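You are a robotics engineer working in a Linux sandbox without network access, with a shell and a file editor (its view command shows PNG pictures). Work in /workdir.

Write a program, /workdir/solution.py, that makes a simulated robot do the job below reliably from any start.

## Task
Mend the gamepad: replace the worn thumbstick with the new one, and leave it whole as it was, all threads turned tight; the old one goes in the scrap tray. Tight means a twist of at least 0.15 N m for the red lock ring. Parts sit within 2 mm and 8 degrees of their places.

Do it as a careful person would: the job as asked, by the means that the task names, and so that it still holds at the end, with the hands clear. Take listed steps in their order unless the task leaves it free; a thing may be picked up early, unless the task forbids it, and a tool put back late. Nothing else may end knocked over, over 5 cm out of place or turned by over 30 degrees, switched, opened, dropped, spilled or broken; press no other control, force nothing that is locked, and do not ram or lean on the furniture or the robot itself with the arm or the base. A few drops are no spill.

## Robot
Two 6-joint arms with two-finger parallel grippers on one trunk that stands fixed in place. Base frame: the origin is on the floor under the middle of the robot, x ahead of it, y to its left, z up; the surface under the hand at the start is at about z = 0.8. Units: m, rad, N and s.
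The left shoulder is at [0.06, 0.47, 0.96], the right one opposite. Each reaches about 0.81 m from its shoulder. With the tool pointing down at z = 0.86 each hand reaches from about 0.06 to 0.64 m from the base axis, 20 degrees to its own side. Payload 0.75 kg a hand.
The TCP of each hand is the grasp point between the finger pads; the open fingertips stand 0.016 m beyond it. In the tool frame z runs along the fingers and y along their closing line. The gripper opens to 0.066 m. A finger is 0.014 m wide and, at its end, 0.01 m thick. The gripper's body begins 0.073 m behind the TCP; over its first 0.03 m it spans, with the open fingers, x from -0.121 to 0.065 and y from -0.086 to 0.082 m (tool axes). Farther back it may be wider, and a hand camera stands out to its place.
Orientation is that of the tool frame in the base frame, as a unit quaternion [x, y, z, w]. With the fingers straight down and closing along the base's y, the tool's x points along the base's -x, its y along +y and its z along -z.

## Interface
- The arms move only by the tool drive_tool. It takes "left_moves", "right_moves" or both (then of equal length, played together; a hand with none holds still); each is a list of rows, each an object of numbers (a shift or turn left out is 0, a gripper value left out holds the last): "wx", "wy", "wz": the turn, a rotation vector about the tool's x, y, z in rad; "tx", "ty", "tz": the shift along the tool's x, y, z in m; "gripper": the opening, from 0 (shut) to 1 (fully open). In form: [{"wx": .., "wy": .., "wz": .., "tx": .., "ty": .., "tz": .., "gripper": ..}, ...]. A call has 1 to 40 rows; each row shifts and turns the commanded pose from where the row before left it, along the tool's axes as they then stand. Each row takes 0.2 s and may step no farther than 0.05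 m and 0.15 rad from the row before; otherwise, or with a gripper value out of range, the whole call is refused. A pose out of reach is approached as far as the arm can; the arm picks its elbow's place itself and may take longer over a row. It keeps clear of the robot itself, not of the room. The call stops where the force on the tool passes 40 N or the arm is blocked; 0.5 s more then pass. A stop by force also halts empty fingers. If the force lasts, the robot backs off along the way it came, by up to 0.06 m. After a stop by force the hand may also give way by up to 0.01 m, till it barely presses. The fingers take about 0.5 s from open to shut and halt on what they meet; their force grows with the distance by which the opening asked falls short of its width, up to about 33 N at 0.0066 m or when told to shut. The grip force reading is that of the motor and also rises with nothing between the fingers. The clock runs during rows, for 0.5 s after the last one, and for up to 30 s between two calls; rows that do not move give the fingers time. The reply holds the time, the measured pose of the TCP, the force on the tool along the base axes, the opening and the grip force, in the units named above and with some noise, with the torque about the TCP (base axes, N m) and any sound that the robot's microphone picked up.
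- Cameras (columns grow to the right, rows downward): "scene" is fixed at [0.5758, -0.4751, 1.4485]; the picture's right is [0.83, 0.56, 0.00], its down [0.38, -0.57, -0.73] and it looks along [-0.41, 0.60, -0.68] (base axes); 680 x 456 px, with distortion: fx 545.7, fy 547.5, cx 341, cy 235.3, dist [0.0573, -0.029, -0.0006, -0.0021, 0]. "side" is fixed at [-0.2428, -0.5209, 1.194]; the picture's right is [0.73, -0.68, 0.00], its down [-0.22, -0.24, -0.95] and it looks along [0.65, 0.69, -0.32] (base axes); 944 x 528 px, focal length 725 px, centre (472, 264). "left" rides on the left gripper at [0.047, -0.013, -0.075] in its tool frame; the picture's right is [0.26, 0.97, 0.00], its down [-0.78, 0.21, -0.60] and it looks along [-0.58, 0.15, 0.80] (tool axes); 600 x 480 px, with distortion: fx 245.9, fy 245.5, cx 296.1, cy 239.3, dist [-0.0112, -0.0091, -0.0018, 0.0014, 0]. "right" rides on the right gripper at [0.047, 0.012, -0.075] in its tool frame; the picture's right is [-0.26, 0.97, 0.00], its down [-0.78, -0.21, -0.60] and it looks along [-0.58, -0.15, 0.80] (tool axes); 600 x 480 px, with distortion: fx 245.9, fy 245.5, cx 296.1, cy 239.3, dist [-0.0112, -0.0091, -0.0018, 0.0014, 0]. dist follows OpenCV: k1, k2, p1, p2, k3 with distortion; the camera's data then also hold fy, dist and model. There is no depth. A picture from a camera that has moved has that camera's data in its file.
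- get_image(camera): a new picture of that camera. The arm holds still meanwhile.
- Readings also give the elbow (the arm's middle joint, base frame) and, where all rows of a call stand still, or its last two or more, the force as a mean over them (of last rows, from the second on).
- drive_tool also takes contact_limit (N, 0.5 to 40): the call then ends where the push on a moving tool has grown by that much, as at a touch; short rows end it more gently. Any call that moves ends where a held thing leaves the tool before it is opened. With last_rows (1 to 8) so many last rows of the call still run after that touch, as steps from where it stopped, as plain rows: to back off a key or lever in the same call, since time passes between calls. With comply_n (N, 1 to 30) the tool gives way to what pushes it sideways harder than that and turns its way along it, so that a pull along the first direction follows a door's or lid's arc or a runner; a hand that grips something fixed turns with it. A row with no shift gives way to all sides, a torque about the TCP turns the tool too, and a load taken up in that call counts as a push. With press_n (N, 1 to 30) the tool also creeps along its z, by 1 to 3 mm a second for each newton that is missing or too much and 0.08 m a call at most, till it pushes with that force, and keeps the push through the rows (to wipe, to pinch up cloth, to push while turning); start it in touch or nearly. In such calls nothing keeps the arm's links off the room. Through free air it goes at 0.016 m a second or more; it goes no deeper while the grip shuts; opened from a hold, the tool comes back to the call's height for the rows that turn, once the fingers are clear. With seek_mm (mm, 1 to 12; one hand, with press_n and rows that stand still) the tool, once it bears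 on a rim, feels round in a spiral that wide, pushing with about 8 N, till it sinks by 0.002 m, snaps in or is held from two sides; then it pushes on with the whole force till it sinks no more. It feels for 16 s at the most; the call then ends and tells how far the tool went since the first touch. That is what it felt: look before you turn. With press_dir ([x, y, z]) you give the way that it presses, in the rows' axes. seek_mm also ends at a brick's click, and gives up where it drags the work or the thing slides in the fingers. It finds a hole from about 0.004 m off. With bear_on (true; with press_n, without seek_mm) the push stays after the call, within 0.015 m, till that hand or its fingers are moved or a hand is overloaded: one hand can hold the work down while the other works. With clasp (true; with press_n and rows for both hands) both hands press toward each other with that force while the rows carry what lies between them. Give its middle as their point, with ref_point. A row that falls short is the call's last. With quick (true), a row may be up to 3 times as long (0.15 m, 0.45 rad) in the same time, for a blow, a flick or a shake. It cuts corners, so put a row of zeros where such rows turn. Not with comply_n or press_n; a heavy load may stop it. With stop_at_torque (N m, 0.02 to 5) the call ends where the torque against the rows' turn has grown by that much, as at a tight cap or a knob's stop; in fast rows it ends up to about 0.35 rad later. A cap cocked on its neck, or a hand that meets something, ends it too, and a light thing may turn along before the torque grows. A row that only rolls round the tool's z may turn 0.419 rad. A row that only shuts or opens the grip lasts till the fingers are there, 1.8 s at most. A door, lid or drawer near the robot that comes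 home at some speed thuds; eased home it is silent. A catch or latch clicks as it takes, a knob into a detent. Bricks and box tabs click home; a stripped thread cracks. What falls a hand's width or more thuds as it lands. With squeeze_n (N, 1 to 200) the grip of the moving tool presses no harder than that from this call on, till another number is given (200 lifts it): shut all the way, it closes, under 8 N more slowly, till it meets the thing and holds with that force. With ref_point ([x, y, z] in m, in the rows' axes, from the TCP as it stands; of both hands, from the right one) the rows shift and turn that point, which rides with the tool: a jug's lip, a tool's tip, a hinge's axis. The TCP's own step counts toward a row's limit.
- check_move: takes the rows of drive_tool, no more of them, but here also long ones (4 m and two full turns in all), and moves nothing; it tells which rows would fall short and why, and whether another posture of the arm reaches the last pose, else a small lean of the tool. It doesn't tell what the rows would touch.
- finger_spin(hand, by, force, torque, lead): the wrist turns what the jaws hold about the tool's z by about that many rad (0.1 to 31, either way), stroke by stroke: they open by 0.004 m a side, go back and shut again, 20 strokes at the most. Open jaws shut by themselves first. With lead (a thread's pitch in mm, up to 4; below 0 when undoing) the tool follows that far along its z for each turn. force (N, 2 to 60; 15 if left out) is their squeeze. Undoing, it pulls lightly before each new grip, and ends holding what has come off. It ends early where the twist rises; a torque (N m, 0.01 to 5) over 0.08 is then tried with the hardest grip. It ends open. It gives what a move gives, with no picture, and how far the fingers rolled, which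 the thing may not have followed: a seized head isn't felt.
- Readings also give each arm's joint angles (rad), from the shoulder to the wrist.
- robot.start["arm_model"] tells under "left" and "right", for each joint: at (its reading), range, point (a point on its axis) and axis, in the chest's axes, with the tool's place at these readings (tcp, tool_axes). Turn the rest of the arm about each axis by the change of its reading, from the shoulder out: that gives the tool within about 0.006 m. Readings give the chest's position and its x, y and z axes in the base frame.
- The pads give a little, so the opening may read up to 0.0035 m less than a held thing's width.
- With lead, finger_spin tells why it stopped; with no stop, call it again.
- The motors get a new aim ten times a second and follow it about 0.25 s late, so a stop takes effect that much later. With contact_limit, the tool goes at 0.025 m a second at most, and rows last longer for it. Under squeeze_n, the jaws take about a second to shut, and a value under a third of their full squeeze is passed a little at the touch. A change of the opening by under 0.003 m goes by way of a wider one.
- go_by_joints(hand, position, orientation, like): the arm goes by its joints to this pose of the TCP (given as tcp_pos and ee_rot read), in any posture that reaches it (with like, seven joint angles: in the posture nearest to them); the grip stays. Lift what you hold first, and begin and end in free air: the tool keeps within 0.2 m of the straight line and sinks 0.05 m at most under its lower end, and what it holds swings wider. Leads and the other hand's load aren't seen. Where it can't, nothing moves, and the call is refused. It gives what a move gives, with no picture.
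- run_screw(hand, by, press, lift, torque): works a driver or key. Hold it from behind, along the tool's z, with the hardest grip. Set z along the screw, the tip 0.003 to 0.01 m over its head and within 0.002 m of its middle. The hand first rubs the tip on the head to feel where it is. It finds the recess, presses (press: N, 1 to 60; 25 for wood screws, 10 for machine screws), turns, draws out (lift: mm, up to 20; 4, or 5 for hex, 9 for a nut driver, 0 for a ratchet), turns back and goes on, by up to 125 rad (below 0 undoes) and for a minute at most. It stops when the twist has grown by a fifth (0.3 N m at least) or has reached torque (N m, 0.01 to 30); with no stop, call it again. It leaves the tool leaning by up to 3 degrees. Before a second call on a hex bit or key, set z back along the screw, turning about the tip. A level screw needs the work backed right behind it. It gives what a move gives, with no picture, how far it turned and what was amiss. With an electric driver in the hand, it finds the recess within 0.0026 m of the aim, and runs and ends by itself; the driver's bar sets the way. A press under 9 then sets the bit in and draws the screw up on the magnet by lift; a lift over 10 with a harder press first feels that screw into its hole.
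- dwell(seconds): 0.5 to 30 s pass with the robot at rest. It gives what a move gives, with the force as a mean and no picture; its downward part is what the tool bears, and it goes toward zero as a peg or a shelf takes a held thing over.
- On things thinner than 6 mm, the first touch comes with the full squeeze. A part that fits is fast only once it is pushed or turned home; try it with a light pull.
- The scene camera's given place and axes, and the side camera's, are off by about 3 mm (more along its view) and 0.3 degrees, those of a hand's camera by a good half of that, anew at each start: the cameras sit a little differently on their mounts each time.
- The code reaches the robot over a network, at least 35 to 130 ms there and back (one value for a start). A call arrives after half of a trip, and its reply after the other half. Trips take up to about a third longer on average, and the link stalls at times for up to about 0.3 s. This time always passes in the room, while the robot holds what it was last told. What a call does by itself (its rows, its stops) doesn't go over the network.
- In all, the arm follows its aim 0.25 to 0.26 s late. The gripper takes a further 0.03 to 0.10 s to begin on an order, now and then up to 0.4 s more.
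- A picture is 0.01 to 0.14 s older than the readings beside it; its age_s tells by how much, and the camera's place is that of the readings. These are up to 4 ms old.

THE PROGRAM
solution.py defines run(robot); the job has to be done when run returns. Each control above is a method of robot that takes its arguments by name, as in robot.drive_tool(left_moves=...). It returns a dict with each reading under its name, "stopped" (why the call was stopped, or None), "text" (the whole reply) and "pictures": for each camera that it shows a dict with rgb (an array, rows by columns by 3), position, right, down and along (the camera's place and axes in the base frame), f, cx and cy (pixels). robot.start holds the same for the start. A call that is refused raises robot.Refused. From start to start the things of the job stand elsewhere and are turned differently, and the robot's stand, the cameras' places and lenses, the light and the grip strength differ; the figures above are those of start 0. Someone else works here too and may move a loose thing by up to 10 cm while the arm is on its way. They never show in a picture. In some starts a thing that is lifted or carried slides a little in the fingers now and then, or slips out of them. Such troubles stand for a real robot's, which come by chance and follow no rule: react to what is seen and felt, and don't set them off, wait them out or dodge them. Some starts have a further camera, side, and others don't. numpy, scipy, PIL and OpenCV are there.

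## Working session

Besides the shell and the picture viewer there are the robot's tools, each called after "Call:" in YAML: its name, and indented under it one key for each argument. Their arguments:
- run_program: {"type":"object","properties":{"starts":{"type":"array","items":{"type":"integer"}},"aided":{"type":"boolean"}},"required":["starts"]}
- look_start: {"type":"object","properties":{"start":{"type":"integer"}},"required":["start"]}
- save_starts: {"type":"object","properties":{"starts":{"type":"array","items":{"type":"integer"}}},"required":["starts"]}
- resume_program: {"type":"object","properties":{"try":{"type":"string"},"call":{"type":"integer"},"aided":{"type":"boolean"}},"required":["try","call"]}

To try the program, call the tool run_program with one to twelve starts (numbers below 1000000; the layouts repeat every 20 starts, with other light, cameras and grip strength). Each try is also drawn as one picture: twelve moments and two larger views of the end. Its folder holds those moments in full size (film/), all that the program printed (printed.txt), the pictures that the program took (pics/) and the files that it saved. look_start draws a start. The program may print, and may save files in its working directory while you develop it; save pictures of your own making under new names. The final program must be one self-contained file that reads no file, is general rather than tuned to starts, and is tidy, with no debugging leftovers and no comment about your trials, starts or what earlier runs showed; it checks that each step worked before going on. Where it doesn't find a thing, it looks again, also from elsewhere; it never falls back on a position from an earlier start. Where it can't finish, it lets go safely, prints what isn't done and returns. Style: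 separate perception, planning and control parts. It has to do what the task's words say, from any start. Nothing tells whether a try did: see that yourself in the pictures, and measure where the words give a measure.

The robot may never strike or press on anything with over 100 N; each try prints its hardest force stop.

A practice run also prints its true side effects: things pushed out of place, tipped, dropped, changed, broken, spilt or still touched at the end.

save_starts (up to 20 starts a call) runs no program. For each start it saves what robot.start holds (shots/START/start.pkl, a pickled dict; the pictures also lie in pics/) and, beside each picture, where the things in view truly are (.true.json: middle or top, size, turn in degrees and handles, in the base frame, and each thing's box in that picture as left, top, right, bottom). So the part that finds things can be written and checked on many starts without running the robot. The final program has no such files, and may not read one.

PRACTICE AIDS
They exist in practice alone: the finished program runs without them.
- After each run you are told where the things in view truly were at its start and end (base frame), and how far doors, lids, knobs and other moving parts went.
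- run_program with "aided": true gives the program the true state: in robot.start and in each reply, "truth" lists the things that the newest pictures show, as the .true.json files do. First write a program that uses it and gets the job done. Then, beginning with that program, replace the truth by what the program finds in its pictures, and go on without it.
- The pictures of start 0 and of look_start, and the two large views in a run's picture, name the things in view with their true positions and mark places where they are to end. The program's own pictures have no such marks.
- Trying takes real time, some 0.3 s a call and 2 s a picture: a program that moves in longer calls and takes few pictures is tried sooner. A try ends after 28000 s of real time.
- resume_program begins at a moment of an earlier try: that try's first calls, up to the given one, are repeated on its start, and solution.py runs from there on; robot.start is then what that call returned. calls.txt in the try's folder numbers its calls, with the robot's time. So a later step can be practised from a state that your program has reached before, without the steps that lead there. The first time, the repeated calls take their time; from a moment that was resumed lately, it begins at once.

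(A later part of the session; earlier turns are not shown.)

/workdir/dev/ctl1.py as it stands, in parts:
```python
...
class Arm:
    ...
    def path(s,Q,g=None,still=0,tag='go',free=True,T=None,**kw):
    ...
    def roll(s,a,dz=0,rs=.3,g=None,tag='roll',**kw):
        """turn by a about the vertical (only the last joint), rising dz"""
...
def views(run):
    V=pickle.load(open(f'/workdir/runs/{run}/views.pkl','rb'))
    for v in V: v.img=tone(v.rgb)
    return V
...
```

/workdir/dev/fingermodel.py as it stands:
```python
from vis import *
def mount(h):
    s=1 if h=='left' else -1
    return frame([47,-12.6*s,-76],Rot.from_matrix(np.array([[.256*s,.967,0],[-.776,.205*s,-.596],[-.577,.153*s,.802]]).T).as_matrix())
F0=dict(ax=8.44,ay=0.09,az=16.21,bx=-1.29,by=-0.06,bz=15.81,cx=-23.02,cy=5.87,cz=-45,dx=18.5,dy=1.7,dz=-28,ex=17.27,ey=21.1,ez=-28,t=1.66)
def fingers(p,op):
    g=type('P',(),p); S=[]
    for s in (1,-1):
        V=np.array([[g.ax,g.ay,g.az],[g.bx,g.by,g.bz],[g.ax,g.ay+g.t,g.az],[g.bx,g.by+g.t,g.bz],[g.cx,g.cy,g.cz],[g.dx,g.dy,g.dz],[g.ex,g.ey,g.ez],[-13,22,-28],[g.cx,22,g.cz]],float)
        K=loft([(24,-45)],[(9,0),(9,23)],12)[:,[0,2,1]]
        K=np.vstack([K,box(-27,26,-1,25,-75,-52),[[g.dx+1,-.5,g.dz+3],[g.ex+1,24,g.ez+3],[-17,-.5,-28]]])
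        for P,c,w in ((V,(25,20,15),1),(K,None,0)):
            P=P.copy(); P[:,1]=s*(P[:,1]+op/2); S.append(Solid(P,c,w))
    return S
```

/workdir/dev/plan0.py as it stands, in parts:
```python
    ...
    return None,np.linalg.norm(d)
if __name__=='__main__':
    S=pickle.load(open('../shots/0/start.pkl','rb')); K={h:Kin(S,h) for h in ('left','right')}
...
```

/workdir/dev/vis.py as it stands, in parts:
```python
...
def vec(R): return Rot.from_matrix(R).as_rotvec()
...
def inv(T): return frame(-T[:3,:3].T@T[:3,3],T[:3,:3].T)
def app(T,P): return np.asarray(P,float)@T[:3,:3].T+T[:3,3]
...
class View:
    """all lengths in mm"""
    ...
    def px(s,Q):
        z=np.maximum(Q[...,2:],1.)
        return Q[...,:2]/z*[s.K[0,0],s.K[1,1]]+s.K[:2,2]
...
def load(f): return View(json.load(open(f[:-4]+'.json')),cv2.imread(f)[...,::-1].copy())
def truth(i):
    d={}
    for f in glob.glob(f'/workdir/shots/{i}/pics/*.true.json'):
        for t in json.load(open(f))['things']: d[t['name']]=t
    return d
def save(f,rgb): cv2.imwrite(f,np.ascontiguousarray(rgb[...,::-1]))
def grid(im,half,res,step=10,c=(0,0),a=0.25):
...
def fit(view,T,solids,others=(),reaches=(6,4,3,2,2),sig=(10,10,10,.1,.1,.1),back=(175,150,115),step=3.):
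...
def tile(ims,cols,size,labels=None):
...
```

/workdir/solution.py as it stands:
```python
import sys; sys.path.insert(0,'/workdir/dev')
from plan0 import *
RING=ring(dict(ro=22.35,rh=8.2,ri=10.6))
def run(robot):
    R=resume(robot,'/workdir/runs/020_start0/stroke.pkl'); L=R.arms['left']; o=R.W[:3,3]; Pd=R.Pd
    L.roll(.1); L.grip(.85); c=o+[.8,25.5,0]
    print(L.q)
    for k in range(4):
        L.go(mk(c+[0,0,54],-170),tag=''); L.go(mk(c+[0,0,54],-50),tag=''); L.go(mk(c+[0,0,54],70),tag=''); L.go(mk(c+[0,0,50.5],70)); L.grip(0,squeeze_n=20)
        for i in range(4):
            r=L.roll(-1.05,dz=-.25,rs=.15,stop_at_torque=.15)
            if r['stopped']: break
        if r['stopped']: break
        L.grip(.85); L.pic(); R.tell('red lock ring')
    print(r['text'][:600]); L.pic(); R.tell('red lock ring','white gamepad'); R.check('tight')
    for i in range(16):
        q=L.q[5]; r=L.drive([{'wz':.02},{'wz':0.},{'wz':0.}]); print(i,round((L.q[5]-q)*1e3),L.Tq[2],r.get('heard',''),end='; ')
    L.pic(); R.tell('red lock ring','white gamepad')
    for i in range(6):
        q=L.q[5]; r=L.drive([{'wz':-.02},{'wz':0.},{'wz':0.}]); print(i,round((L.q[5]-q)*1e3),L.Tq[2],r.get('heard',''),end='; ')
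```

View /workdir/pics/m.png

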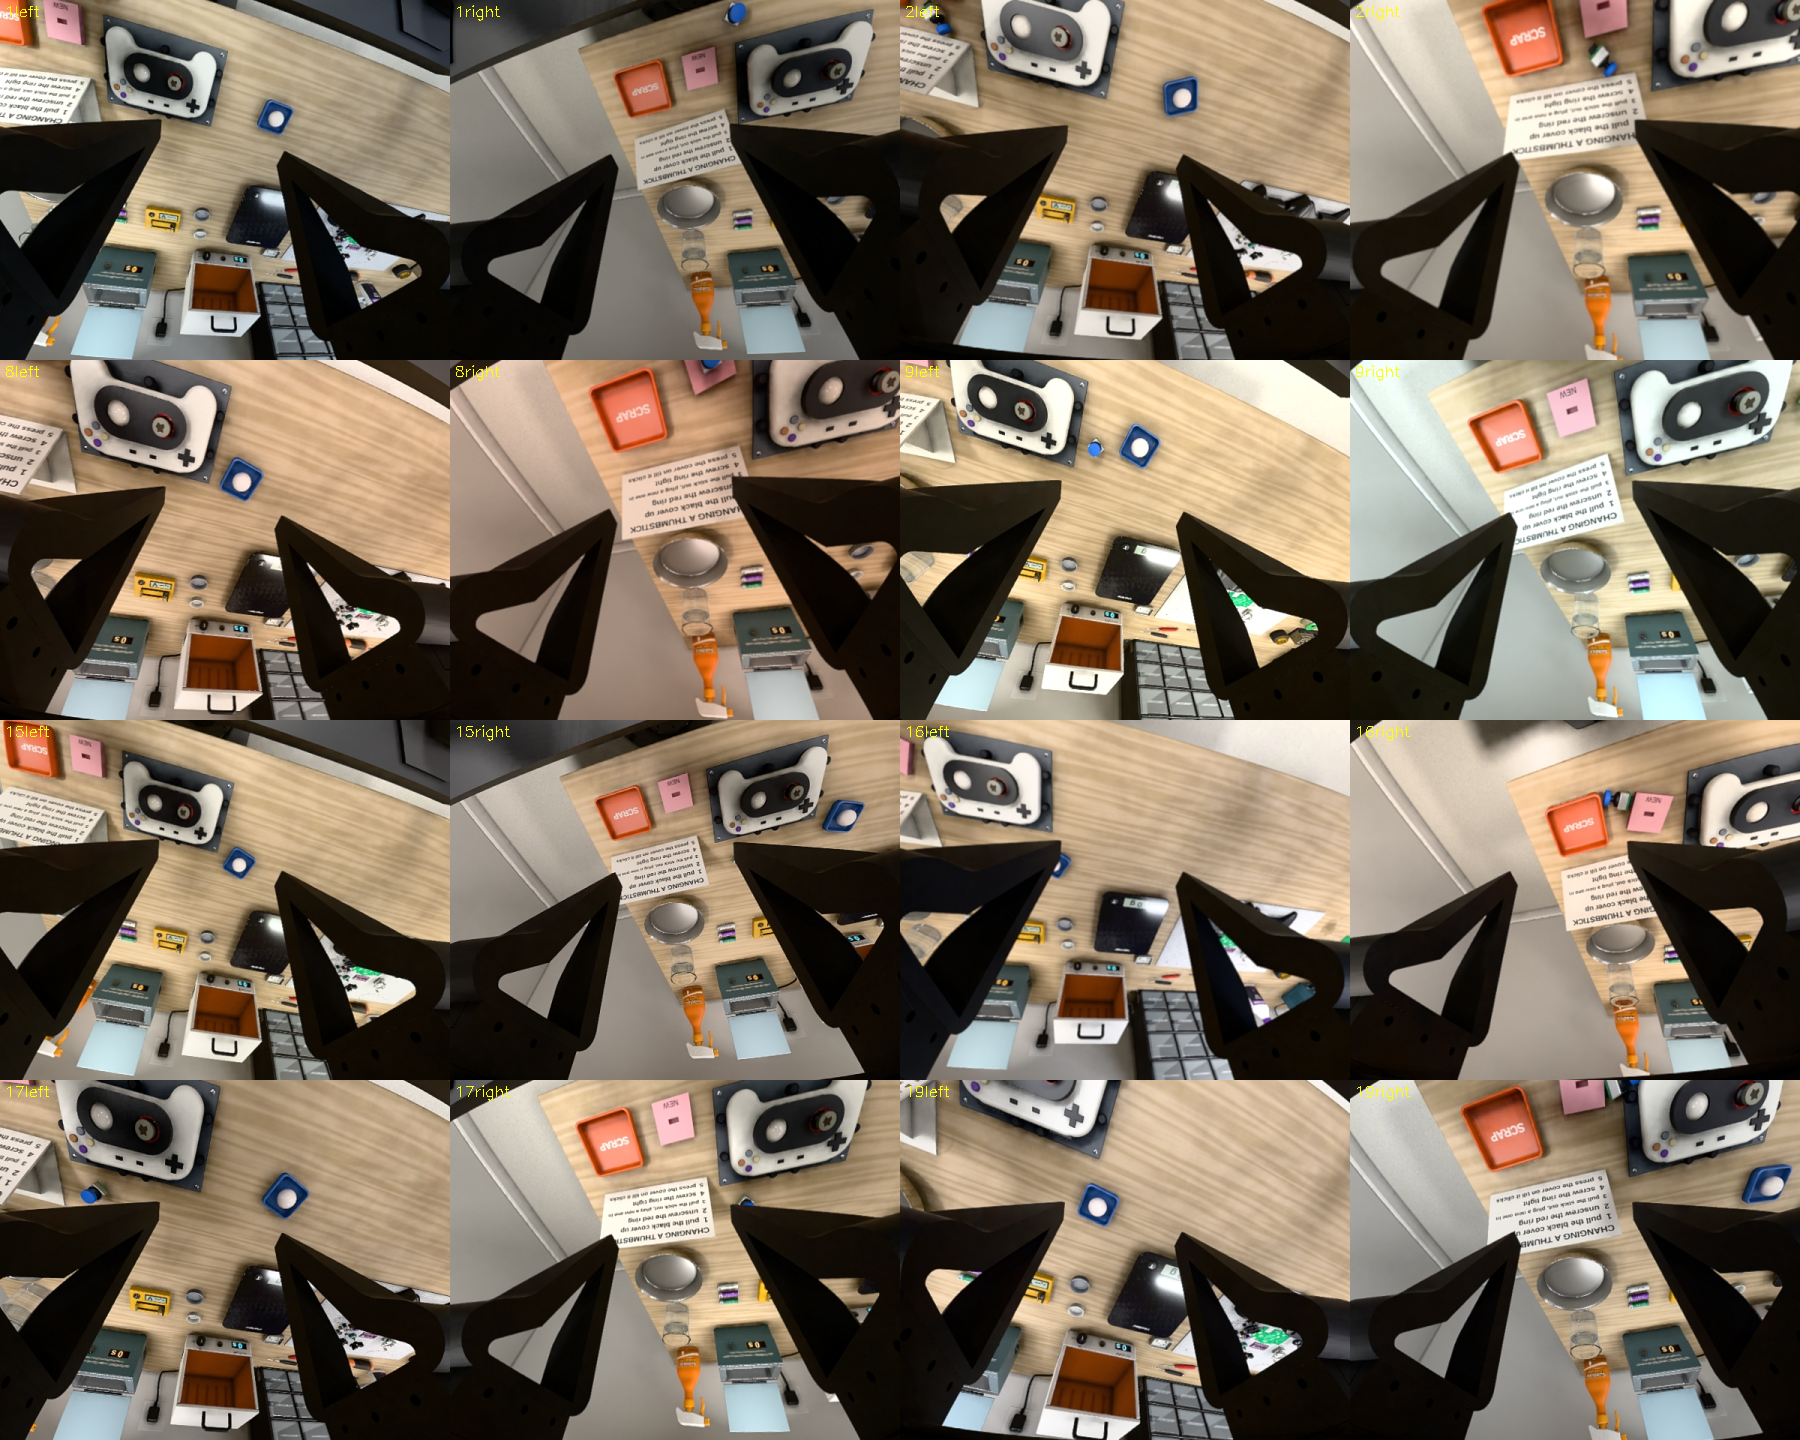

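```bash
mkdir -p /workdir/src; cd /workdir/src; df -h /workdir | tail -1; du -sh /workdir/runs
cat > a_geometry.py <<'E'
"""Replaces the worn thumbstick of a gamepad.

The file has five parts: geometry, the shapes of the things, perception, planning and
control, followed by the job itself. Lengths are in mm and angles in rad. The world frame
lies on the table under the middle of the gamepad's cover, with y toward the thumbstick.
"""
from collections import namedtuple
from itertools import product

import cv2
import numpy as np
from numpy.linalg import inv, norm
from scipy import ndimage
from scipy.optimize import least_squares
from scipy.spatial import ConvexHull
from scipy.spatial.transform import Rotation


class Trouble(Exception):
    """A step did not go as planned; the text says what was seen or felt."""


# ======================================================================================
# Geometry
# ======================================================================================

X, Y, Z = 0, 1, 2
UP = np.array([0.0, 0.0, 1.0])
DEG = np.pi / 180


def frame(position=(0, 0, 0), rotation=np.eye(3)):
    """A pose as a 4 x 4 matrix; stacks of positions or rotations give stacks of poses."""
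    position, rotation = np.asarray(position, float), np.asarray(rotation, float)
    pose = np.zeros(np.broadcast_shapes(position.shape[:-1], rotation.shape[:-2]) + (4, 4))
    pose[..., :3, :3], pose[..., :3, 3], pose[..., 3, 3] = rotation, position, 1
    return pose


def turn(axis, angle):
    """A turn about one coordinate axis."""
    pose = frame(np.zeros(np.shape(angle) + (3,)))
    i, j = (axis + 1) % 3, (axis + 2) % 3
    pose[..., i, i] = pose[..., j, j] = np.cos(angle)
    pose[..., j, i], pose[..., i, j] = np.sin(angle), -np.sin(angle)
    return pose


def twist(step):
    """The pose given by a shift and a rotation vector."""
    return frame(step[:3], Rotation.from_rotvec(step[3:6]).as_matrix())


def untwist(pose):
    return np.r_[pose[:3, 3], Rotation.from_matrix(pose[:3, :3]).as_rotvec()]


def from_axes(position_m, axes):
    """A pose from a position in metres and three rounded axes."""
    return frame(1e3 * np.array(position_m), Rotation.from_matrix(np.transpose(axes)).as_matrix())


def place(pose, points):
    """Points of a pose's own frame, given in the frame that the pose stands in."""
    points = np.asarray(points, float)
    origin = pose[..., :3, 3] if points.ndim == 1 or pose.ndim == 2 else pose[..., None, :3, 3]
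    return points @ np.swapaxes(pose[..., :3, :3], -1, -2) + origin


def raised(pose, height):
    return frame(height * UP) @ pose


def backed(pose, distance):
    """A tool pose drawn back along its fingers."""
    return pose @ frame(-distance * UP)


def heading(pose):
    return np.arctan2(pose[..., 1, 0], pose[..., 0, 0])


def slant(pose):
    """The angle between a pose's z and straight up."""
    return np.arccos(np.clip(pose[..., 2, 2], -1, 1))


def wrapped(angle, period=2 * np.pi):
    return (angle + period / 2) % period - period / 2


def lattice(*axes):
    return np.stack(np.meshgrid(*axes, indexing="ij"), -1)


def circle(count):
    return np.arange(count) * 2 * np.pi / count
E
cat > b_shapes.py <<'E'
# ======================================================================================
# Shapes of the things
# ======================================================================================

WOOD, WHITE, DARK, BLACK = (175, 150, 115), (205, 205, 200), (52, 52, 55), (30, 28, 28)
RED, ORANGE, PINK = (190, 35, 30), (215, 90, 45), (220, 145, 150)
GREEN, BLUE, GREY, METAL = (25, 110, 60), (30, 90, 175), (135, 130, 120), (165, 155, 135)
UNKNOWN = (np.nan,) * 3

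PAD_TOP = 31.1            # the shell, on which the cover sits
WELL = (0.0, 26.0)        # the axis of the thumbstick's well
WELL_RIM = 35.85
STICK_SEAT, RING_SEAT = 16.0, 31.4
STICK_HEIGHT, RING_HEIGHT, COVER_HEIGHT = 40.0, 8.2, 10.9
RING_RADIUS, COVER_RADIUS, CAP_RADIUS = 22.3, 25.84, 9.42
THREAD_PITCH = 1.5
SHEET = 2.0               # the top plates of the ring and the cover
BLOCK_HEIGHT, TRAY_HEIGHT, TRAY_FLOOR = 12.0, 22.0, 4.0


def tone(rgb):
    """Brightness and two colour differences that change little with the shading."""
    rgb = np.asarray(rgb, np.float32)
    mean = rgb.mean(-1)
    gain = 170 / (mean + 40)
    return np.stack([1.7 * mean, gain * (rgb[..., 0] - rgb[..., 1]), gain * (rgb[..., 1] - rgb[..., 2])], -1)


def loft(centres, profile, count=32):
    """Circles of (radius, height) about (x, y) centres; a third number widens a centre's circles."""
    angles = circle(count) + np.pi / count
    rays = np.c_[np.cos(angles), np.sin(angles)] / np.cos(np.pi / count) ** (2 / 3)
    return np.vstack([np.c_[centre[:2] + rays * (radius + sum(centre[2:])), np.full(count, height)]
                      for radius, height in profile for centre in centres])


def box(xs, ys, zs):
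    return lattice(xs, ys, zs).reshape(-1, 3).astype(float)


class Solid:
    """A convex piece of a thing. Its weight is how far its outline is trusted in a picture."""

    def __init__(self, points, colour, weight=1.0, holes=()):
        self.points, self.colour, self.weight, self.holes = points, tone(colour), weight, holes
        self.faces = np.unique(ConvexHull(points).equations.round(5), axis=0)
        self.sheet = points[:, 2].max() - np.array([0, SHEET])
        self.loops = [(points, 1)] + [(loft([(x, y)], [(radius, z)], 48), -1)
                                      for x, y, radius in holes for z in self.sheet]

    def depth(self, eye, rays):
        """How far along each ray the solid is met; infinite for a miss."""
        gap, speed = -(self.faces[:, :3] @ eye + self.faces[:, 3]), rays @ self.faces[:, :3].T
        with np.errstate(divide="ignore", invalid="ignore"):
            enter = np.where(speed < 0, gap / speed, 0).max(1)
            met = enter < np.where(speed > 0, gap / speed, np.inf).min(1)
            for x, y, radius in self.holes:
                off = [norm(eye[:2] + rays[:, :2] * (z - eye[2]) / rays[:, 2:] - (x, y), axis=1) for z in self.sheet]
                met &= np.maximum(*off) > radius
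        return np.where(met, enter, np.inf)


def shell_solids():
    """The gamepad's white body with its keys and its trackball."""
    def half(centres, radius):
        edge = [(radius - 5.71 * (1 - np.cos(a)), PAD_TOP - 5.71 * (1 - np.sin(a))) for a in np.linspace(0, np.pi / 2, 5)]
        return [Solid(loft(centres, [(radius, 18.82)] + edge, 36), WHITE, 0.5),
                Solid(loft(centres, [(radius - 4, 5), (radius - 0.2, 10), (radius - 0.2, 18.82)], 24), DARK, 0)]

    solids = half(list(product((1.46, 22.36), (-48.05, 48.05))), 32.44)
    for side in (1, -1):
        solids += half([(-29.84, 62.9 * side), (0, 53.66 * side, 7.7)], 19.81)
        solids.append(Solid(box((38.73, 43.15), (8.74 * side, 17.2 * side), (PAD_TOP, 31.76)), DARK))
    for a, b in ((11.22, 3.53), (3.53, 11.22)):
        solids.append(Solid(box((30.95 - a, 30.95 + a), (56.93 - b, 56.93 + b), (PAD_TOP, 33.15)), DARK))
    for angle, colour in zip(-circle(4), ((95, 45, 140), (190, 115, 70), (115, 125, 135), (190, 175, 130))):
        centre = (30.94 + 9.97 * np.cos(angle), -56.86 + 9.97 * np.sin(angle))
        solids.append(Solid(loft([centre], [(4.59, PAD_TOP), (4.59, 33.15), (4.0, 33.75)], 16), colour))
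    ball = [(13.94 * np.cos(a), 33 + 13.94 * np.sin(a)) for a in np.linspace(0.1, 1.5, 8)]
    return solids + [Solid(loft([(0, -26)], ball, 24), WHITE, 0.3)]


def inner_solids():
    """What the cover hides: the threaded wall of the well, its floor and the trackball's retainer."""
    return [Solid(loft([WELL], [(18.0, PAD_TOP), (18.0, WELL_RIM)], 40), (70, 68, 70), 2),
            Solid(loft([WELL], [(15.6, WELL_RIM), (15.6, WELL_RIM + 0.02)], 40), (15, 80, 45)),
            Solid(loft([(0, -26)], [(22.9, PAD_TOP), (22.9, 32.7)], 40), DARK)]


def fixture_solids():
    """The plate and the pegs between which the gamepad lies loose."""
    pegs = [(-25.9, 89.1), (-25.9, -89.1), (22, 87.1), (22, -87.1), (-37.4, 0), (61.3, 16), (61.3, -16)]
    return [Solid(box((-59.75, 67.8), (-95.7, 95.7), (0, 4)), (70, 75, 85))] + \
        [Solid(loft([peg], [(5.9, 5), (5.9, 18)], 16), BLACK, 0.3) for peg in pegs]


def cover_solids():
    body = loft([(0, 25.91), (0, -25.91)], [(COVER_RADIUS, 0), (COVER_RADIUS, COVER_HEIGHT)], 48)
    return [Solid(body, DARK, holes=[(0, 26, 12.8), (0, -26, 12.8)])]


def ring_solids():
    return [Solid(loft([(0, 0)], [(RING_RADIUS, 0), (RING_RADIUS, RING_HEIGHT)], 48), RED, holes=[(0, 0, 10.5)])]


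def stick_solids(cap_colour):
    """From the foot up: plug (long along y), board, body, dome, stem and cap."""
    return [Solid(box((-1.89, 1.89), (-5.64, 5.64), (0, 7.5)), BLACK),
            Solid(box((-10.35, 10.35), (-10.35, 10.35), (7.5, 9.6)), GREEN),
            Solid(box((-10, 10), (-10, 10), (9.6, 21.4)), METAL, 0.5),
            Solid(loft([(0, 0)], [(9.76, 21.4), (9.76, 23.5), (3.6, 28.6)], 24), BLACK, 0.7),
            Solid(loft([(0, 0)], [(3.8, 28.6), (3.8, 33.3)], 12), BLACK, 0.5),
            Solid(loft([(0, 0)], [(CAP_RADIUS, 33.3), (CAP_RADIUS, 39.4), (8.7, STICK_HEIGHT)]), cap_colour)]


def tray_solids():
    return [Solid(loft(list(product((-29.5, 29.5), (-32, 32))), [(8, 0), (8, TRAY_HEIGHT)], 16), ORANGE)]


def finger_solids(side):
    """One finger in the tool frame with its pad at y = 0: the blade, and the root behind it."""
    blade = np.array([[8.44, 0.09, 16.21], [-1.29, -0.06, 15.81], [8.44, 1.75, 16.21], [-1.29, 1.6, 15.81],
                      [-23.02, 5.87, -45], [18.5, 1.7, -28], [17.27, 21.1, -28], [-13, 22, -28], [-23.02, 22, -45]])
    root = np.vstack([loft([(24, -45)], [(9, 0), (9, 23)], 12)[:, [0, 2, 1]], box((-27, 26), (-1, 25), (-75, -52)),
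                      [[19.5, -0.5, -25], [18.3, 24, -25], [-17, -0.5, -28]]])
    return [Solid(blade * (1, side, 1), (25, 20, 15)), Solid(root * (1, side, 1), UNKNOWN, 0)]


def shifted(solids, offset):
    return [Solid(s.points + offset, UNKNOWN, s.weight, [(x + offset[0], y + offset[1], r) for x, y, r in s.holes])
            for s in solids]
E
python - <<'E'
import sys; sys.path.insert(0,'/workdir/dev')
from vis import *
from fingermodel import *
for i in range(0,20,3):
    S=pickle.load(open(f'/workdir/shots/{i}/start.pkl','rb'))
    for h in ('left','right'):
        m=S['arm_model'][h]; C=frame(np.array(S['chest position'])*1e3,Rot.from_matrix(np.array(S['chest axes']).T).as_matrix())
        tool=C@frame(np.array(m['tcp'])*1e3,Rot.from_matrix(np.array(m['tool_axes']).T).as_matrix())
        v=View(S['pictures'][h]); G=inv(tool)@v.T; N=mount(h)
        out=[]
        for M0 in (G,N):
            M,q,_=fit(v,inv(M0),fingers(F0,S[h+'_opening']*1e3),reaches=(12,8,4,2,2),sig=[2]*3+[.004]*3); M=inv(M)
            out+=[(M[:3,3]-N[:3,3]).round(1),np.degrees(vec(M[:3,:3]@N[:3,:3].T)).round(1),round(q,2)]
        print(i,h[0],(G[:3,3]-N[:3,3]).round(1),np.degrees(vec(G[:3,:3]@N[:3,:3].T)).round(1),'|',*out)
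E
```

```text
/dev/vda        252G  2.7G   79G   4% /
505M	/workdir/runs
0 l [ 0.2 -0.4  0. ] [-0.  -0.1 -0. ] | [-1.1 -0.4 -2.1] [-0.  -0.1  0.1] 0.97 [-1.2 -0.4 -2.1] [-0.  -0.1  0.1] 0.97
0 r [-0.1  0.5  0.4] [-0.1 -0.1  0. ] | [-1.2 -1.7  1.9] [-0.  -0.   0.1] 0.85 [-1.3 -1.6  1.9] [-0.  -0.   0.1] 0.85
3 l [-0.3 -0.2 -0.5] [ 0.1 -0.1 -0. ] | [ 0.   1.5 -0.1] [-0.   0.  -0.1] 0.93 [-0.1  1.4 -0.1] [-0.1  0.  -0.1] 0.93
3 r [0.1 0.7 0.5] [ 0.1 -0.  -0. ] | [-0.3  1.   0.2] [ 0. -0.  0.] 0.99 [-0.3  1.   0.2] [0. 0. 0.] 0.99
6 l [-0.3 -0.1 -0.5] [-0.  -0.1 -0. ] | [-0.4  1.5  1.6] [-0.1 -0.  -0.1] 0.78 [-0.4  1.6  1.5] [-0.   0.  -0.1] 0.78
6 r [0.4 0.5 0.2] [-0.1 -0.  -0. ] | [-3.7 -0.7  2.1] [-0.1 -0.1  0. ] 1.0 [-3.8 -0.7  2.1] [-0.  -0.1  0. ] 1.0
9 l [ 0.2  0.1 -0.1] [ 0.1  0.  -0.1] | [-0.8  0.8  1. ] [ 0.1  0.1 -0.1] 0.99 [-0.8  0.8  1. ] [ 0.   0.1 -0.1] 0.99
9 r [-0.5  0.1  0.3] [ 0.   0.  -0.1] | [-1.1 -0.2  2. ] [-0.1  0.1  0. ] 1.0 [-1.  -0.2  2. ] [-0.1  0.   0. ] 1.0
12 l [ 0.8  0.1 -0.6] [ 0.   0.1 -0.1] | [ 1.8 -0.1 -3.1] [ 0.1  0.  -0.2] 0.91 [ 1.9 -0.  -3. ] [ 0.1 -0.  -0.2] 0.91
12 r [-0.4 -0.5  0.2] [ 0.   0.1 -0.1] | [ 1.3 -0.4  1.7] [-0.   0.1 -0. ] 1.0 [ 1.3 -0.3  1.8] [ 0.  0. -0.] 1.0
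15 l [ 0.5 -0.1 -0.1] [-0. -0.  0.] | [-0.9  1.8  1.6] [-0.1 -0.1 -0.1] 0.97 [-0.9  1.8  1.6] [-0.1 -0.  -0.1] 0.97
15 r [-0.3 -0.5  0.2] [-0. -0.  0.] | [ 1.8 -1.4 -1.8] [-0.1 -0.1  0.1] 1.0 [ 1.7 -1.4 -1.9] [-0.1 -0.1  0.1] 1.0
18 l [-0.1  0.6 -0.7] [ 0.  -0.1 -0.1] | [ 0.6  0.  -1.1] [ 0.  -0.1 -0.1] 0.93 [ 0.5  0.  -1.2] [ 0.   0.  -0.1] 0.93
18 r [ 0.7 -0.6  0.6] [ 0.  -0.1 -0.1] | [-2.2 -0.5  0.4] [-0.1 -0.1  0.1] 0.97 [-2.2 -0.4  0.3] [-0.  -0.   0.1] 0.97
```

```bash
cd /workdir; python - <<'E'
import sys; sys.path.insert(0,'dev')
from vis import *
ims=[]
for i,c in [(0,'scene'),(0,'side'),(3,'scene'),(13,'scene')]:
    S=pickle.load(open(f'shots/{i}/start.pkl','rb')); v=View(S['pictures'][c]); im=(255*(v.rgb/255.)**.6).astype(np.uint8)
    for z,col in ((850,(0,255,0)),(800,(255,0,0))):
        for x in (-100,0,100,150):
            P=np.c_[np.full(60,x),np.linspace(-600,600,60),np.full(60,z)]; Q=app(inv(v.T),P); uv=v.px(Q[Q[:,2]>50])
            for u in uv: cv2.circle(im,tuple(u.astype(int)),1+(x==100),col,-1)
    ims.append(im)
save('pics/m.png',tile(ims,2,(900,600)))
E
```

```text
(no output)
```

View /workdir/pics/m.png

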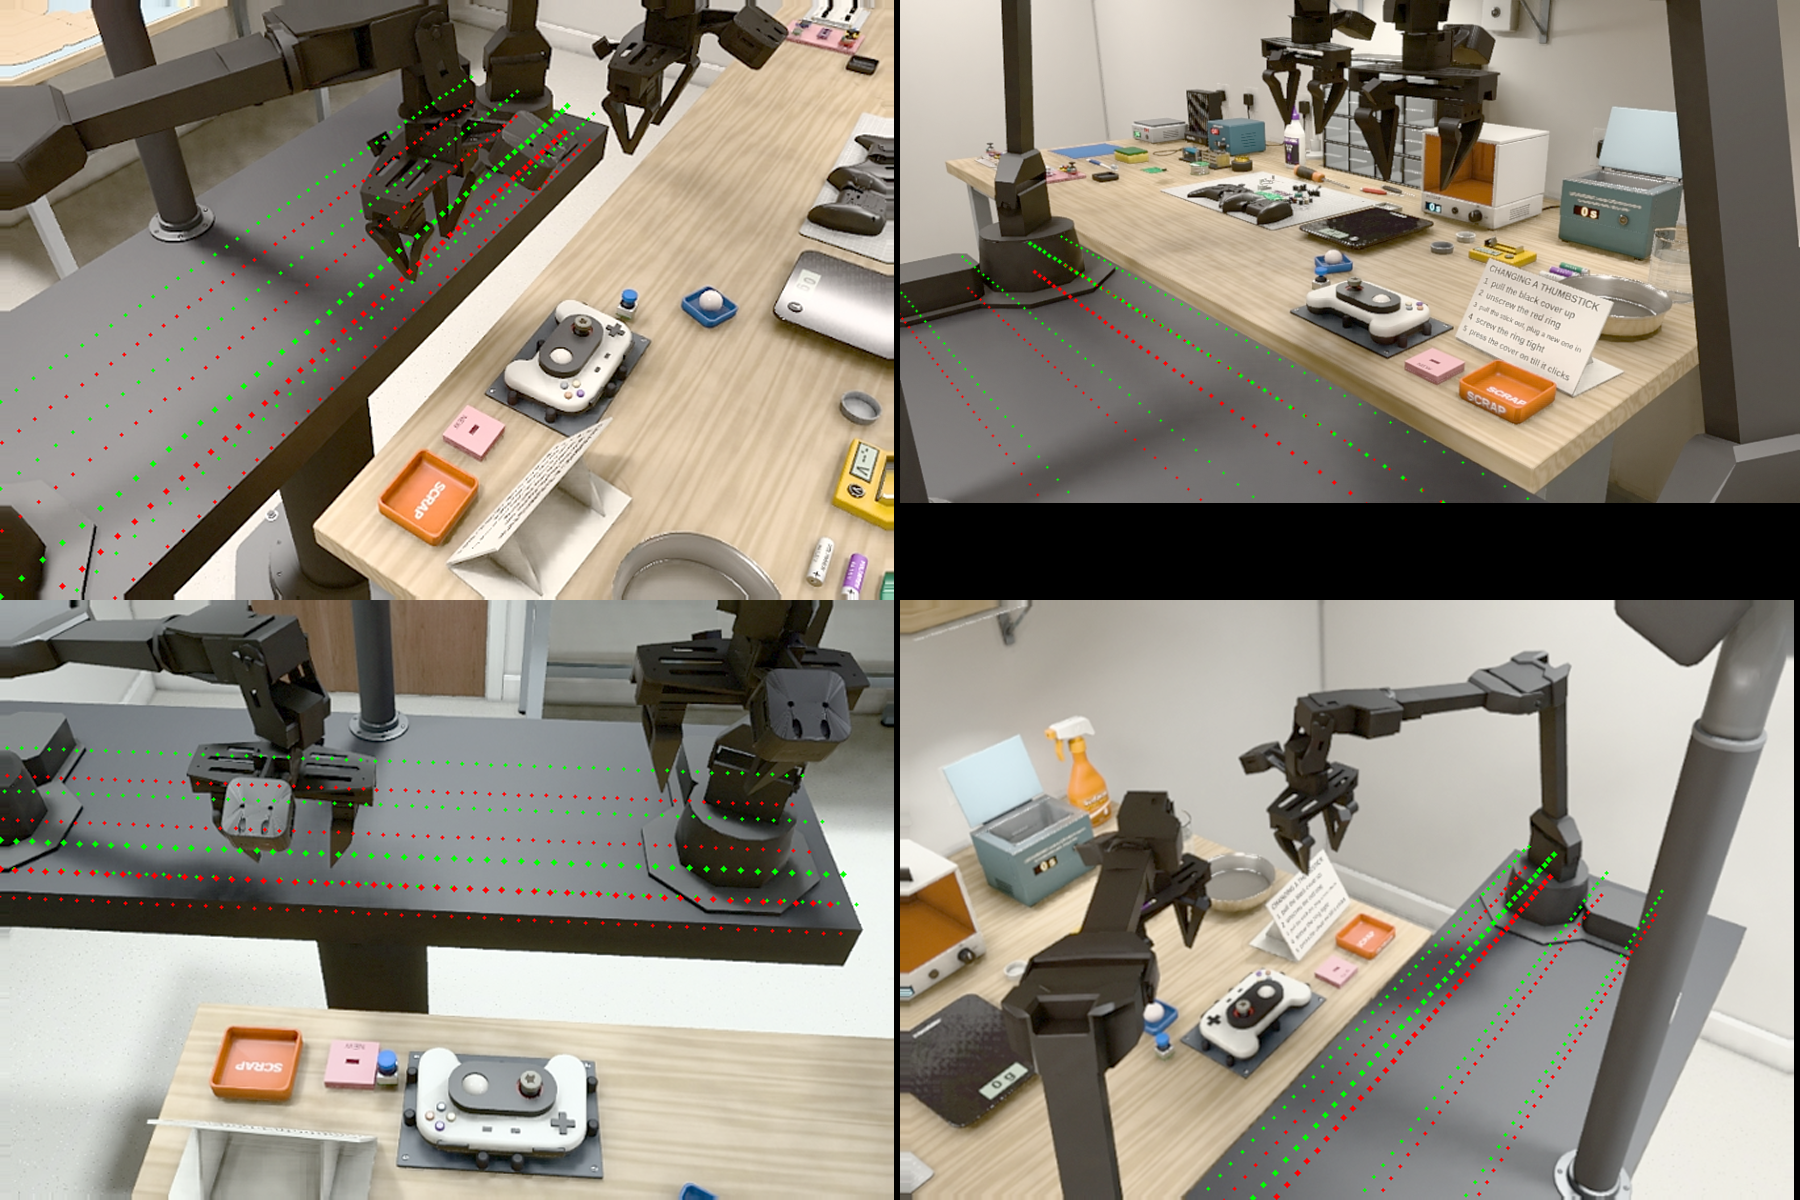

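```bash
cd /workdir/src
python - <<'E'
s=open('b_shapes.py').read()
s=s[:s.index('def shifted(')].rstrip()+'\n'
s=s.replace('''def cover_solids():
    body = loft([(0, 25.91), (0, -25.91)], [(COVER_RADIUS, 0), (COVER_RADIUS, COVER_HEIGHT)], 48)
''','''def cover_solids(foot=0.0):
    body = loft([(0, 25.91), (0, -25.91)], [(COVER_RADIUS, foot), (COVER_RADIUS, foot + COVER_HEIGHT)], 48)
''')
s+='''

class Thing:
    """A thing's shape, the patch by whose colour it is spotted, and where it was last seen."""

    def __init__(self, name, solids, mark, colour, radius):
        self.name, self.solids = name, solids
        self.mark, self.colour, self.radius = np.array(mark, float), colour, radius
        self.pose = None

    @property
    def body(self):
        return self.solids, self.pose

    @property
    def points(self):
        return np.vstack([solid.points for solid in self.solids])
'''
open('b_shapes.py','w').write(s)
E
cat > c_perception.py <<'E'
# ======================================================================================
# Perception
# ======================================================================================

Edges = namedtuple("Edges", "points pixels normals steps weights")
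Fit = namedtuple("Fit", "pose quality count")


class View:
    """An undistorted picture and its camera's pose. Bodies are (solids, pose) pairs."""

    def __init__(self, picture, pose, gains=1.0):
        self.focal = np.array([picture["f"], picture.get("fy", picture["f"])], float)
        self.centre = np.array([picture["cx"], picture["cy"]], float)
        self.size = np.array(picture["rgb"].shape[1::-1])
        lens = np.diag(np.r_[self.focal, 1])
        lens[:2, 2] = self.centre
        maps = cv2.initUndistortRectifyMap(lens, np.array(picture.get("dist", np.zeros(5)), float), None, lens,
                                           tuple(map(int, self.size)), cv2.CV_32FC1)
        self.rgb = cv2.remap(np.ascontiguousarray(picture["rgb"]), *maps, cv2.INTER_CUBIC, borderMode=cv2.BORDER_REPLICATE)
        source = np.dstack(maps)
        self.valid = ((source > 2) & (source < self.size - 3)).all(-1).astype(np.uint8)
        self.clear = self.valid.copy()
        self.pose, self.fingers = pose, []
        self.balance(gains)

    def balance(self, gains):
        self.image = tone(self.rgb * np.float32(gains))
        self.soft = cv2.GaussianBlur(self.image, (0, 0), 1.5)

    def add_fingers(self, bodies):
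        """Takes note of the fingers, given in the camera's frame, that hide part of the picture."""
        self.fingers = bodies
        self.clear = self.valid & ~self.silhouette([(solids, self.pose @ pose) for solids, pose in bodies], 3)

    def project(self, local):
        return local[..., :2] / np.maximum(local[..., 2:], 1.0) * self.focal + self.centre

    def pixels(self, points):
        return self.project(place(inv(self.pose), points))

    def rays(self, pixels):
        return np.concatenate([(pixels - self.centre) / self.focal, np.ones(pixels.shape[:-1] + (1,))], -1)

    @staticmethod
    def sample(layer, pixels):
        """A layer's values at any array of pixels; zero outside the picture."""
        flat = np.clip(pixels, -9999, 9999).astype(np.float32).reshape(-1, 2)
        rows = np.pad(flat, ((0, -len(flat) % 1024), (0, 0))).reshape(-1, 1024, 2)
        values = cv2.remap(layer, rows, None, cv2.INTER_LINEAR).reshape((-1,) + layer.shape[2:])
        return values[:len(flat)].reshape(pixels.shape[:-1] + layer.shape[2:])

    def shows(self, points):
        return self.sample(self.clear, self.pixels(points)) > 0

    def silhouette(self, bodies, margin=0):
        mask = np.zeros_like(self.valid)
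        for solids, pose in bodies:
            for solid in solids:
                local = place(inv(self.pose) @ pose, solid.points)
                if (local[:, 2] > 5).sum() > 2:
                    hull = cv2.convexHull(self.project(local[local[:, 2] > 5]).round().astype(np.int32))
                    cv2.fillConvexPoly(mask, hull, 1)
        return cv2.dilate(mask, np.ones((2 * margin + 1,) * 2, np.uint8))

    def cast(self, bodies, pixels, ground):
        """For each pixel the depth, the colour and the running number of the nearest solid."""
        rays = self.rays(pixels)
        depth, label = np.full(len(rays), np.inf), np.full(len(rays), -1)
        colour = np.tile(tone(ground), (len(rays), 1))
        local = [(solids, inv(self.pose) @ pose) for solids, pose in bodies] + self.fingers
        for number, (solid, pose) in enumerate((solid, pose) for solids, pose in local for solid in solids):
            corners = self.project(place(pose, solid.points))
            near = np.flatnonzero(((pixels >= corners.min(0)) & (pixels <= corners.max(0))).all(1))
            if len(near):
                met = solid.depth(-pose[:3, 3] @ pose[:3, :3], rays[near] @ pose[:3, :3])
                front = met < depth[near]
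                depth[near[front]], label[near[front]], colour[near[front]] = met[front], number, solid.colour
        return depth, colour, label


def outline(view, solids, pose, others, ground):
    """Points on the visible outlines of the solids, with the step in colour expected across each."""
    seen_as, found = inv(view.pose) @ pose, []
    for number, solid in enumerate(solids):
        for loop, outward in solid.loops if solid.weight else ():
            local = place(seen_as, loop)
            if local[:, 2].min() < 5:
                continue
            corners = view.project(local)
            start = cv2.convexHull(corners.astype(np.float32), returnPoints=False)[:, 0]
            end = np.roll(start, -1)
            sides = corners[end] - corners[start]
            run = np.r_[0, np.cumsum(norm(sides, axis=1) + 1e-9)]
            count = int(np.clip(run[-1] / 3, 8, 1000))
            side, share = np.divmod(np.interp((np.arange(count) + 0.5) * run[-1] / count, run, np.arange(len(run))), 1)
            side = side.astype(int)
            first, last = start[side], end[side]
            share = share * local[first, 2] / (share * local[first, 2] + (1 - share) * local[last, 2])
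            points = loop[first] + share[:, None] * (loop[last] - loop[first])
            normals = outward * sides[side, ::-1] * (1, -1) / np.diff(run)[side, None]
            found.append(np.c_[points, normals, np.full(count, number), np.full(count, solid.weight)])
    found = np.vstack(found) if found else np.zeros((0, 7))
    local = place(seen_as, found[:, :3])
    pixels, normals, count = view.project(local), found[:, 3:5], len(found)
    if not count:
        return Edges(*np.zeros((5, 0, 3)))
    depth, colour, label = view.cast([(solids, pose), *others],
                                     np.vstack([pixels - 0.7 * normals, pixels + 1.5 * normals]), ground)
    steps = colour[count:] - colour[:count]
    keep = (label[:count] == found[:, 5]) & (depth[count:] > local[:, 2] - 3) & (norm(np.nan_to_num(steps), axis=1) > 40)
    keep &= view.sample(view.valid, pixels) > 0
    return Edges(found[keep, :3], pixels[keep], normals[keep], steps[keep], found[keep, 6])


def match(view, edges, reach):
    """Where the picture has each expected edge, within reach pixels, and how clear it is there."""
    offsets = np.arange(-reach - 1, reach + 1.01, 0.5)
    across = edges.pixels[:, None] + offsets[:, None] * edges.normals[:, None]
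    along = 0.7 * edges.normals[:, None, ::-1] * (1, -1)
    contrast = norm(edges.steps, axis=1, keepdims=True)
    colours = (view.sample(view.image, across + along) + view.sample(view.image, across - along)) / 2
    profile = (colours * edges.steps[:, None]).sum(-1) / contrast ** 2
    slope = (profile[:, 3:] + profile[:, 2:-1] - profile[:, 1:-2] - profile[:, :-3]) / 2
    before, here, after, at = slope[:, :-2], slope[:, 1:-1], slope[:, 2:], offsets[2:-3] + 0.25
    score = (np.minimum(here, 0.5) * np.exp(-0.5 * (at / reach) ** 2) + 0.01 * here) * (here >= np.maximum(before, after))
    best = np.arange(len(score)), score.argmax(1)
    bend = np.minimum(before[best] - 2 * here[best] + after[best], -1e-6)
    offset = at[best[1]] + 0.5 * np.clip(0.5 * (before[best] - after[best]) / bend, -0.5, 0.5)
    clarity = np.clip((here[best] - 0.05) / 0.1, 0, 1) * (score[best] > 0)
    return edges.pixels + offset[:, None] * edges.normals, clarity


def fit(views, solids, pose, spread, others=(), pivot=None, reach=6, ground=WOOD):
    """Moves a thing until its outlines lie on the edges in the views.

    spread holds how far it is likely to shift along and to turn about the axes of pivot. The
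    result is the pose as the last view sees it; the other cameras may be off by a millimetre.
    """
    pivot = pose if pivot is None else pivot
    stiffness = 1 / np.r_[spread, np.ones(3 * len(views) - 3), np.full(3, 1e-3)] ** 2
    state = np.zeros(len(stiffness))

    def moved(number):
        return frame(state[6 + 3 * number:9 + 3 * number]) @ pivot @ twist(state) @ inv(pivot) @ pose

    for width in (reach, (reach + 2) / 2, (reach + 6) / 4, 2, 2):
        found = [(n, view, outline(view, solids, moved(n), others, ground)) for n, view in enumerate(views)]
        found = [(n, view, edges, *match(view, edges, width)) for n, view, edges in found if len(edges.points) > 5]
        if not found:
            return Fit(pose, 0.0, 0)
        for round_ in range(5):
            hessian, pull, hits = np.diag(stiffness), -stiffness * state, []
            for n, view, edges, targets, clarity in found:
                local = place(inv(view.pose) @ moved(n), edges.points)
                miss = ((targets - view.project(local)) * edges.normals).sum(1)
                gain = edges.normals * view.focal / local[:, 2:]
                gain = np.c_[gain, -(gain * local[:, :2]).sum(1) / local[:, 2]] @ view.pose[:3, :3].T
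                lever = place(frame(-state[:3]) @ twist(state) @ inv(pivot) @ pose, edges.points)
                slopes = np.zeros((len(miss), len(state)))
                slopes[:, :3], slopes[:, 6 + 3 * n:9 + 3 * n] = gain @ pivot[:3, :3], gain
                slopes[:, 3:6] = np.cross(lever, slopes[:, :3])
                weights = clarity * edges.weights / (1 + (miss / max(0.5, 0.6 * width / (1 + round_))) ** 2)
                hessian += (slopes.T * weights) @ slopes
                pull += (slopes.T * weights) @ miss
                hits.append(clarity * (abs(miss) < 1))
            state += np.linalg.solve(hessian, pull)
    hits = np.concatenate(hits)
    return Fit(moved(len(views) - 1), hits.mean(), len(hits))


def likeness(image, colour):
    """How much each pixel looks like a colour, from 0 to 1; strong colours may be paler or deeper."""
    wanted = tone(colour)
    strength = norm(wanted[1:])
    if strength < 20:
        return np.exp(-0.5 * (((image[..., 0] - wanted[0]) / 70) ** 2 + (norm(image[..., 1:], axis=-1) / 35) ** 2))
    along = image[..., 1:] @ wanted[1:] / strength
    aside = image[..., 1:] @ (wanted[2], -wanted[1]) / strength
    return np.clip(along / strength / 0.4 - 0.7, 0, 1) * np.exp(-0.5 * (np.arctan2(aside, along) / 0.3) ** 2)


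def spots(views, thing, grid, count):
    """The places in an x, y, z grid where the views agree best on a patch of the thing's colour."""
    total, seen = np.zeros(grid.shape[:3]), np.zeros(grid.shape[:3])
    for view in views:
        pixels = view.pixels(grid)
        total += view.sample(np.float32(likeness(view.soft, thing.colour) * view.clear), pixels)
        seen += view.sample(view.clear, pixels)
    size = thing.radius / norm(grid[1, 0, 0] - grid[0, 0, 0])
    mean = total / (seen + 0.5)
    score = ndimage.gaussian_filter(mean, (size / 2, size / 2, 0)) - ndimage.gaussian_filter(mean, (size * 1.5, size * 1.5, 0))
    peaks = (score == ndimage.maximum_filter(score, (int(2 * size), int(2 * size), 99))) & (score > 0.03)
    return grid[peaks][np.argsort(-score[peaks])[:count]]


def resemblance(view, solids, pose, shifts, others, ground):
    """The correlation between the picture and the thing, for each shift of its pose."""
    corners = view.pixels(place(pose, np.vstack([solid.points for solid in solids])))
    low, high = corners.min(0), corners.max(0)
    pixels = (low + (high - low) * lattice(*[np.linspace(-0.1, 1.1, 16)] * 2)).reshape(-1, 2)
    depth, colour, label = view.cast([(solids, pose), *others], pixels, ground)
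    own = (label >= 0) & (label < len(solids))
    if own.sum() < 20:
        return np.zeros(len(shifts))
    keep = ndimage.binary_dilation(own.reshape(16, 16), iterations=2).ravel() & np.isfinite(colour[:, 0])
    points = place(view.pose, view.rays(pixels) * np.where(own, depth, depth[own].max())[:, None])
    pixels = view.pixels(points[keep] + shifts[:, None])
    weight = view.sample(view.clear, pixels)[..., None].astype(np.float32)
    pair = [(layer - (layer * weight).sum(1, keepdims=True) / (weight.sum(1, keepdims=True) + 1e-6)) * weight
            for layer in (view.sample(view.soft, pixels), colour[keep][None])]
    scale = np.sqrt((pair[0] ** 2).sum((1, 2)) * (pair[1] ** 2).sum((1, 2))) + 1e-6
    return (pair[0] * pair[1]).sum((1, 2)) / scale * np.minimum(1, weight.mean((1, 2)) / 0.7)


def search(views, thing, spot, stances, shifts, others=(), ground=WOOD):
    """The stance and the shift from a spot at which the thing matches the views best, with its score."""
    best = (-1.0, None)
    for stance in stances:
        pose = frame(spot) @ stance @ frame(-thing.mark)
        scores = np.mean([resemblance(view, thing.solids, pose, shifts, others, ground) for view in views], 0)
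        if scores.max() > best[0]:
            best = scores.max(), frame(shifts[scores.argmax()]) @ pose
    return best
E
cat > ../dev/build.py <<'E'
import glob,re,sys,os
def source():
    return '\n\n'.join(open(f).read().strip()+'\n' for f in sorted(glob.glob('/workdir/src/[a-g]_*.py')))
def final():
    return ''.join(l for l in source().splitlines(True) if not re.match(r'\s*trace\(',l))
if __name__=='__main__':
    mode=sys.argv[1] if len(sys.argv)>1 else 'dev'
    open('/workdir/dev/prog.py','w').write(source()+'\n\ndef trace(*a,**k): pass\n')
    if mode=='final': open('/workdir/solution.py','w').write(final())
    if mode=='dev': open('/workdir/solution.py','w').write(source()+'\n\n'+open('/workdir/dev/hooks.py').read().replace('#OPTIONS',' ; '.join(sys.argv[2:])))
E
cd ..; python dev/build.py lib
cat > dev/dv.py <<'E'
import sys,pickle,glob,json,time
sys.path.insert(0,'/workdir/dev')
import prog
from prog import *
from vis import tile,save,truth
np.set_printoptions(precision=2, suppress=True, linewidth=190)
def start(i): return pickle.load(open(f'/workdir/shots/{i}/start.pkl','rb'))
def campose(p): return from_axes(p['position'],[p['right'],p['down'],p['along']])
def draw(view,solids,pose,others=(),sc=3,pad=20,gamma=.7,ground=WOOD):
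    E=outline(view,solids,pose,others,ground)
    if len(E.points)<3: return view.rgb
    t,q=match(view,E,2); good=(norm(t-E.pixels,axis=1)<1)&(q>.5)
    lo=np.maximum(E.pixels.min(0).astype(int)-pad,0); hi=E.pixels.max(0).astype(int)+pad
    im=view.rgb[lo[1]:hi[1],lo[0]:hi[0]]; im=(255*(im/255.)**gamma).astype(np.uint8); im=cv2.resize(im,None,fx=sc,fy=sc,interpolation=cv2.INTER_CUBIC)
    for u,g in zip(E.pixels,good): cv2.circle(im,tuple(((u-lo+.5)*sc*8-4).astype(int)),8,(0,255,0) if g else (255,0,0),-1,cv2.LINE_AA,3)
    return im
E
cat > dev/u1.py <<'E'
from dv import *
pad=Thing('pad',shell_solids()+cover_solids(PAD_TOP)+fixture_solids()[:1],(0,0,42),DARK,22)
for i in range(20):
    S=start(i); p=S['pictures']['scene']; v=View(p,campose(p)); c=np.array(truth(i)['black oval cover']['centre'])*1e3
    t=time.time(); G=lattice(np.arange(180,660,4.),np.arange(-350,400,4.),[842.]); sp=spots([v],pad,G,10)
    k=norm(sp[:,:2]-c[:2],axis=1); sh=lattice(np.arange(-24,25,6.),np.arange(-24,25,6.),[0.]).reshape(-1,3)
    res=[search([v],pad,s,turn(Z,circle(18)),sh) for s in sp]; o=np.argsort([-r[0] for r in res]); T=res[o[0]][1]
    f=fit([v],pad.solids,T,(10,10,3,.01,.01,.2))
    print(i,'rank',k.argmin(),k.min().round(0),np.array([res[j][0] for j in o[:3]]),(f.pose[:3,3]-[c[0],c[1],800]).round(1),round(heading(f.pose)/DEG,1),round(f.quality,2),round(time.time()-t,1))
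E
cd dev; python u1.py
```

```text
0 rank 0 24.0 [0.74 0.32 0.3 ] [1.5 0.2 2.3] -0.1 0.83 1.3
1 rank 1 72.0 [0.33 0.33 0.23] [-38.4  23.8   0.1] 90.5 0.18 1.6
2 rank 2 15.0 [0.76 0.34 0.32] [-5.5  2.4 -1.5] -0.1 0.92 1.6
3 rank 6 33.0 [0.59 0.34 0.32] [0.4 0.1 3.2] -0.1 0.78 1.3
4 rank 7 13.0 [0.76 0.45 0.3 ] [-1.6 -2.4  2.2] -0.3 0.9 1.3
5 rank 4 15.0 [0.75 0.37 0.34] [-1.2 -7.4 -3.1] -0.1 0.87 1.3
6 rank 8 86.0 [0.3  0.28 0.27] [-209.8 -126.7   -0.5] 51.2 0.09 1.3
7 rank 5 75.0 [0.32 0.28 0.26] [-41.8  21.3   1.1] 93.3 0.18 1.4
8 rank 7 15.0 [0.77 0.34 0.31] [ 5.2  2.5 -0.1] -0.1 0.91 1.3
9 rank 5 9.0 [0.81 0.29 0.24] [-0.5  3.6  4.9] -0.3 0.91 1.4
10 rank 7 66.0 [0.44 0.39 0.24] [-40.4  17.1  -0.3] 97.2 0.11 1.3
11 rank 5 3.0 [0.64 0.3  0.28] [-2.4  1.4  0.5] -0.1 0.78 1.9
12 rank 6 9.0 [0.73 0.48 0.41] [ 2.6  6.9 -4. ] 0.1 0.9 1.5
13 rank 6 11.0 [0.76 0.3  0.26] [-1.7  4.   0. ] 0.1 0.91 1.3
14 rank 7 7.0 [0.61 0.54 0.36] [ 9.2  3.  -2.2] 0.0 0.75 1.5
15 rank 9 16.0 [0.71 0.34 0.32] [ 2.3 -4.4 -2.5] -0.1 0.89 1.3
16 rank 3 3.0 [0.82 0.34 0.32] [-1.5  0.6 -1.4] -0.2 0.9 1.2
17 rank 2 85.0 [0.32 0.29 0.28] [-48.2  26.8   0.1] 89.9 0.14 1.3
18 rank 9 15.0 [0.67 0.32 0.3 ] [ 1.7 -0.3  3.2] 0.1 0.88 1.3
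19 rank 0 13.0 [0.74 0.33 0.3 ] [-0.3 -4.8 -2.6] -0.4 0.87 1.2
```

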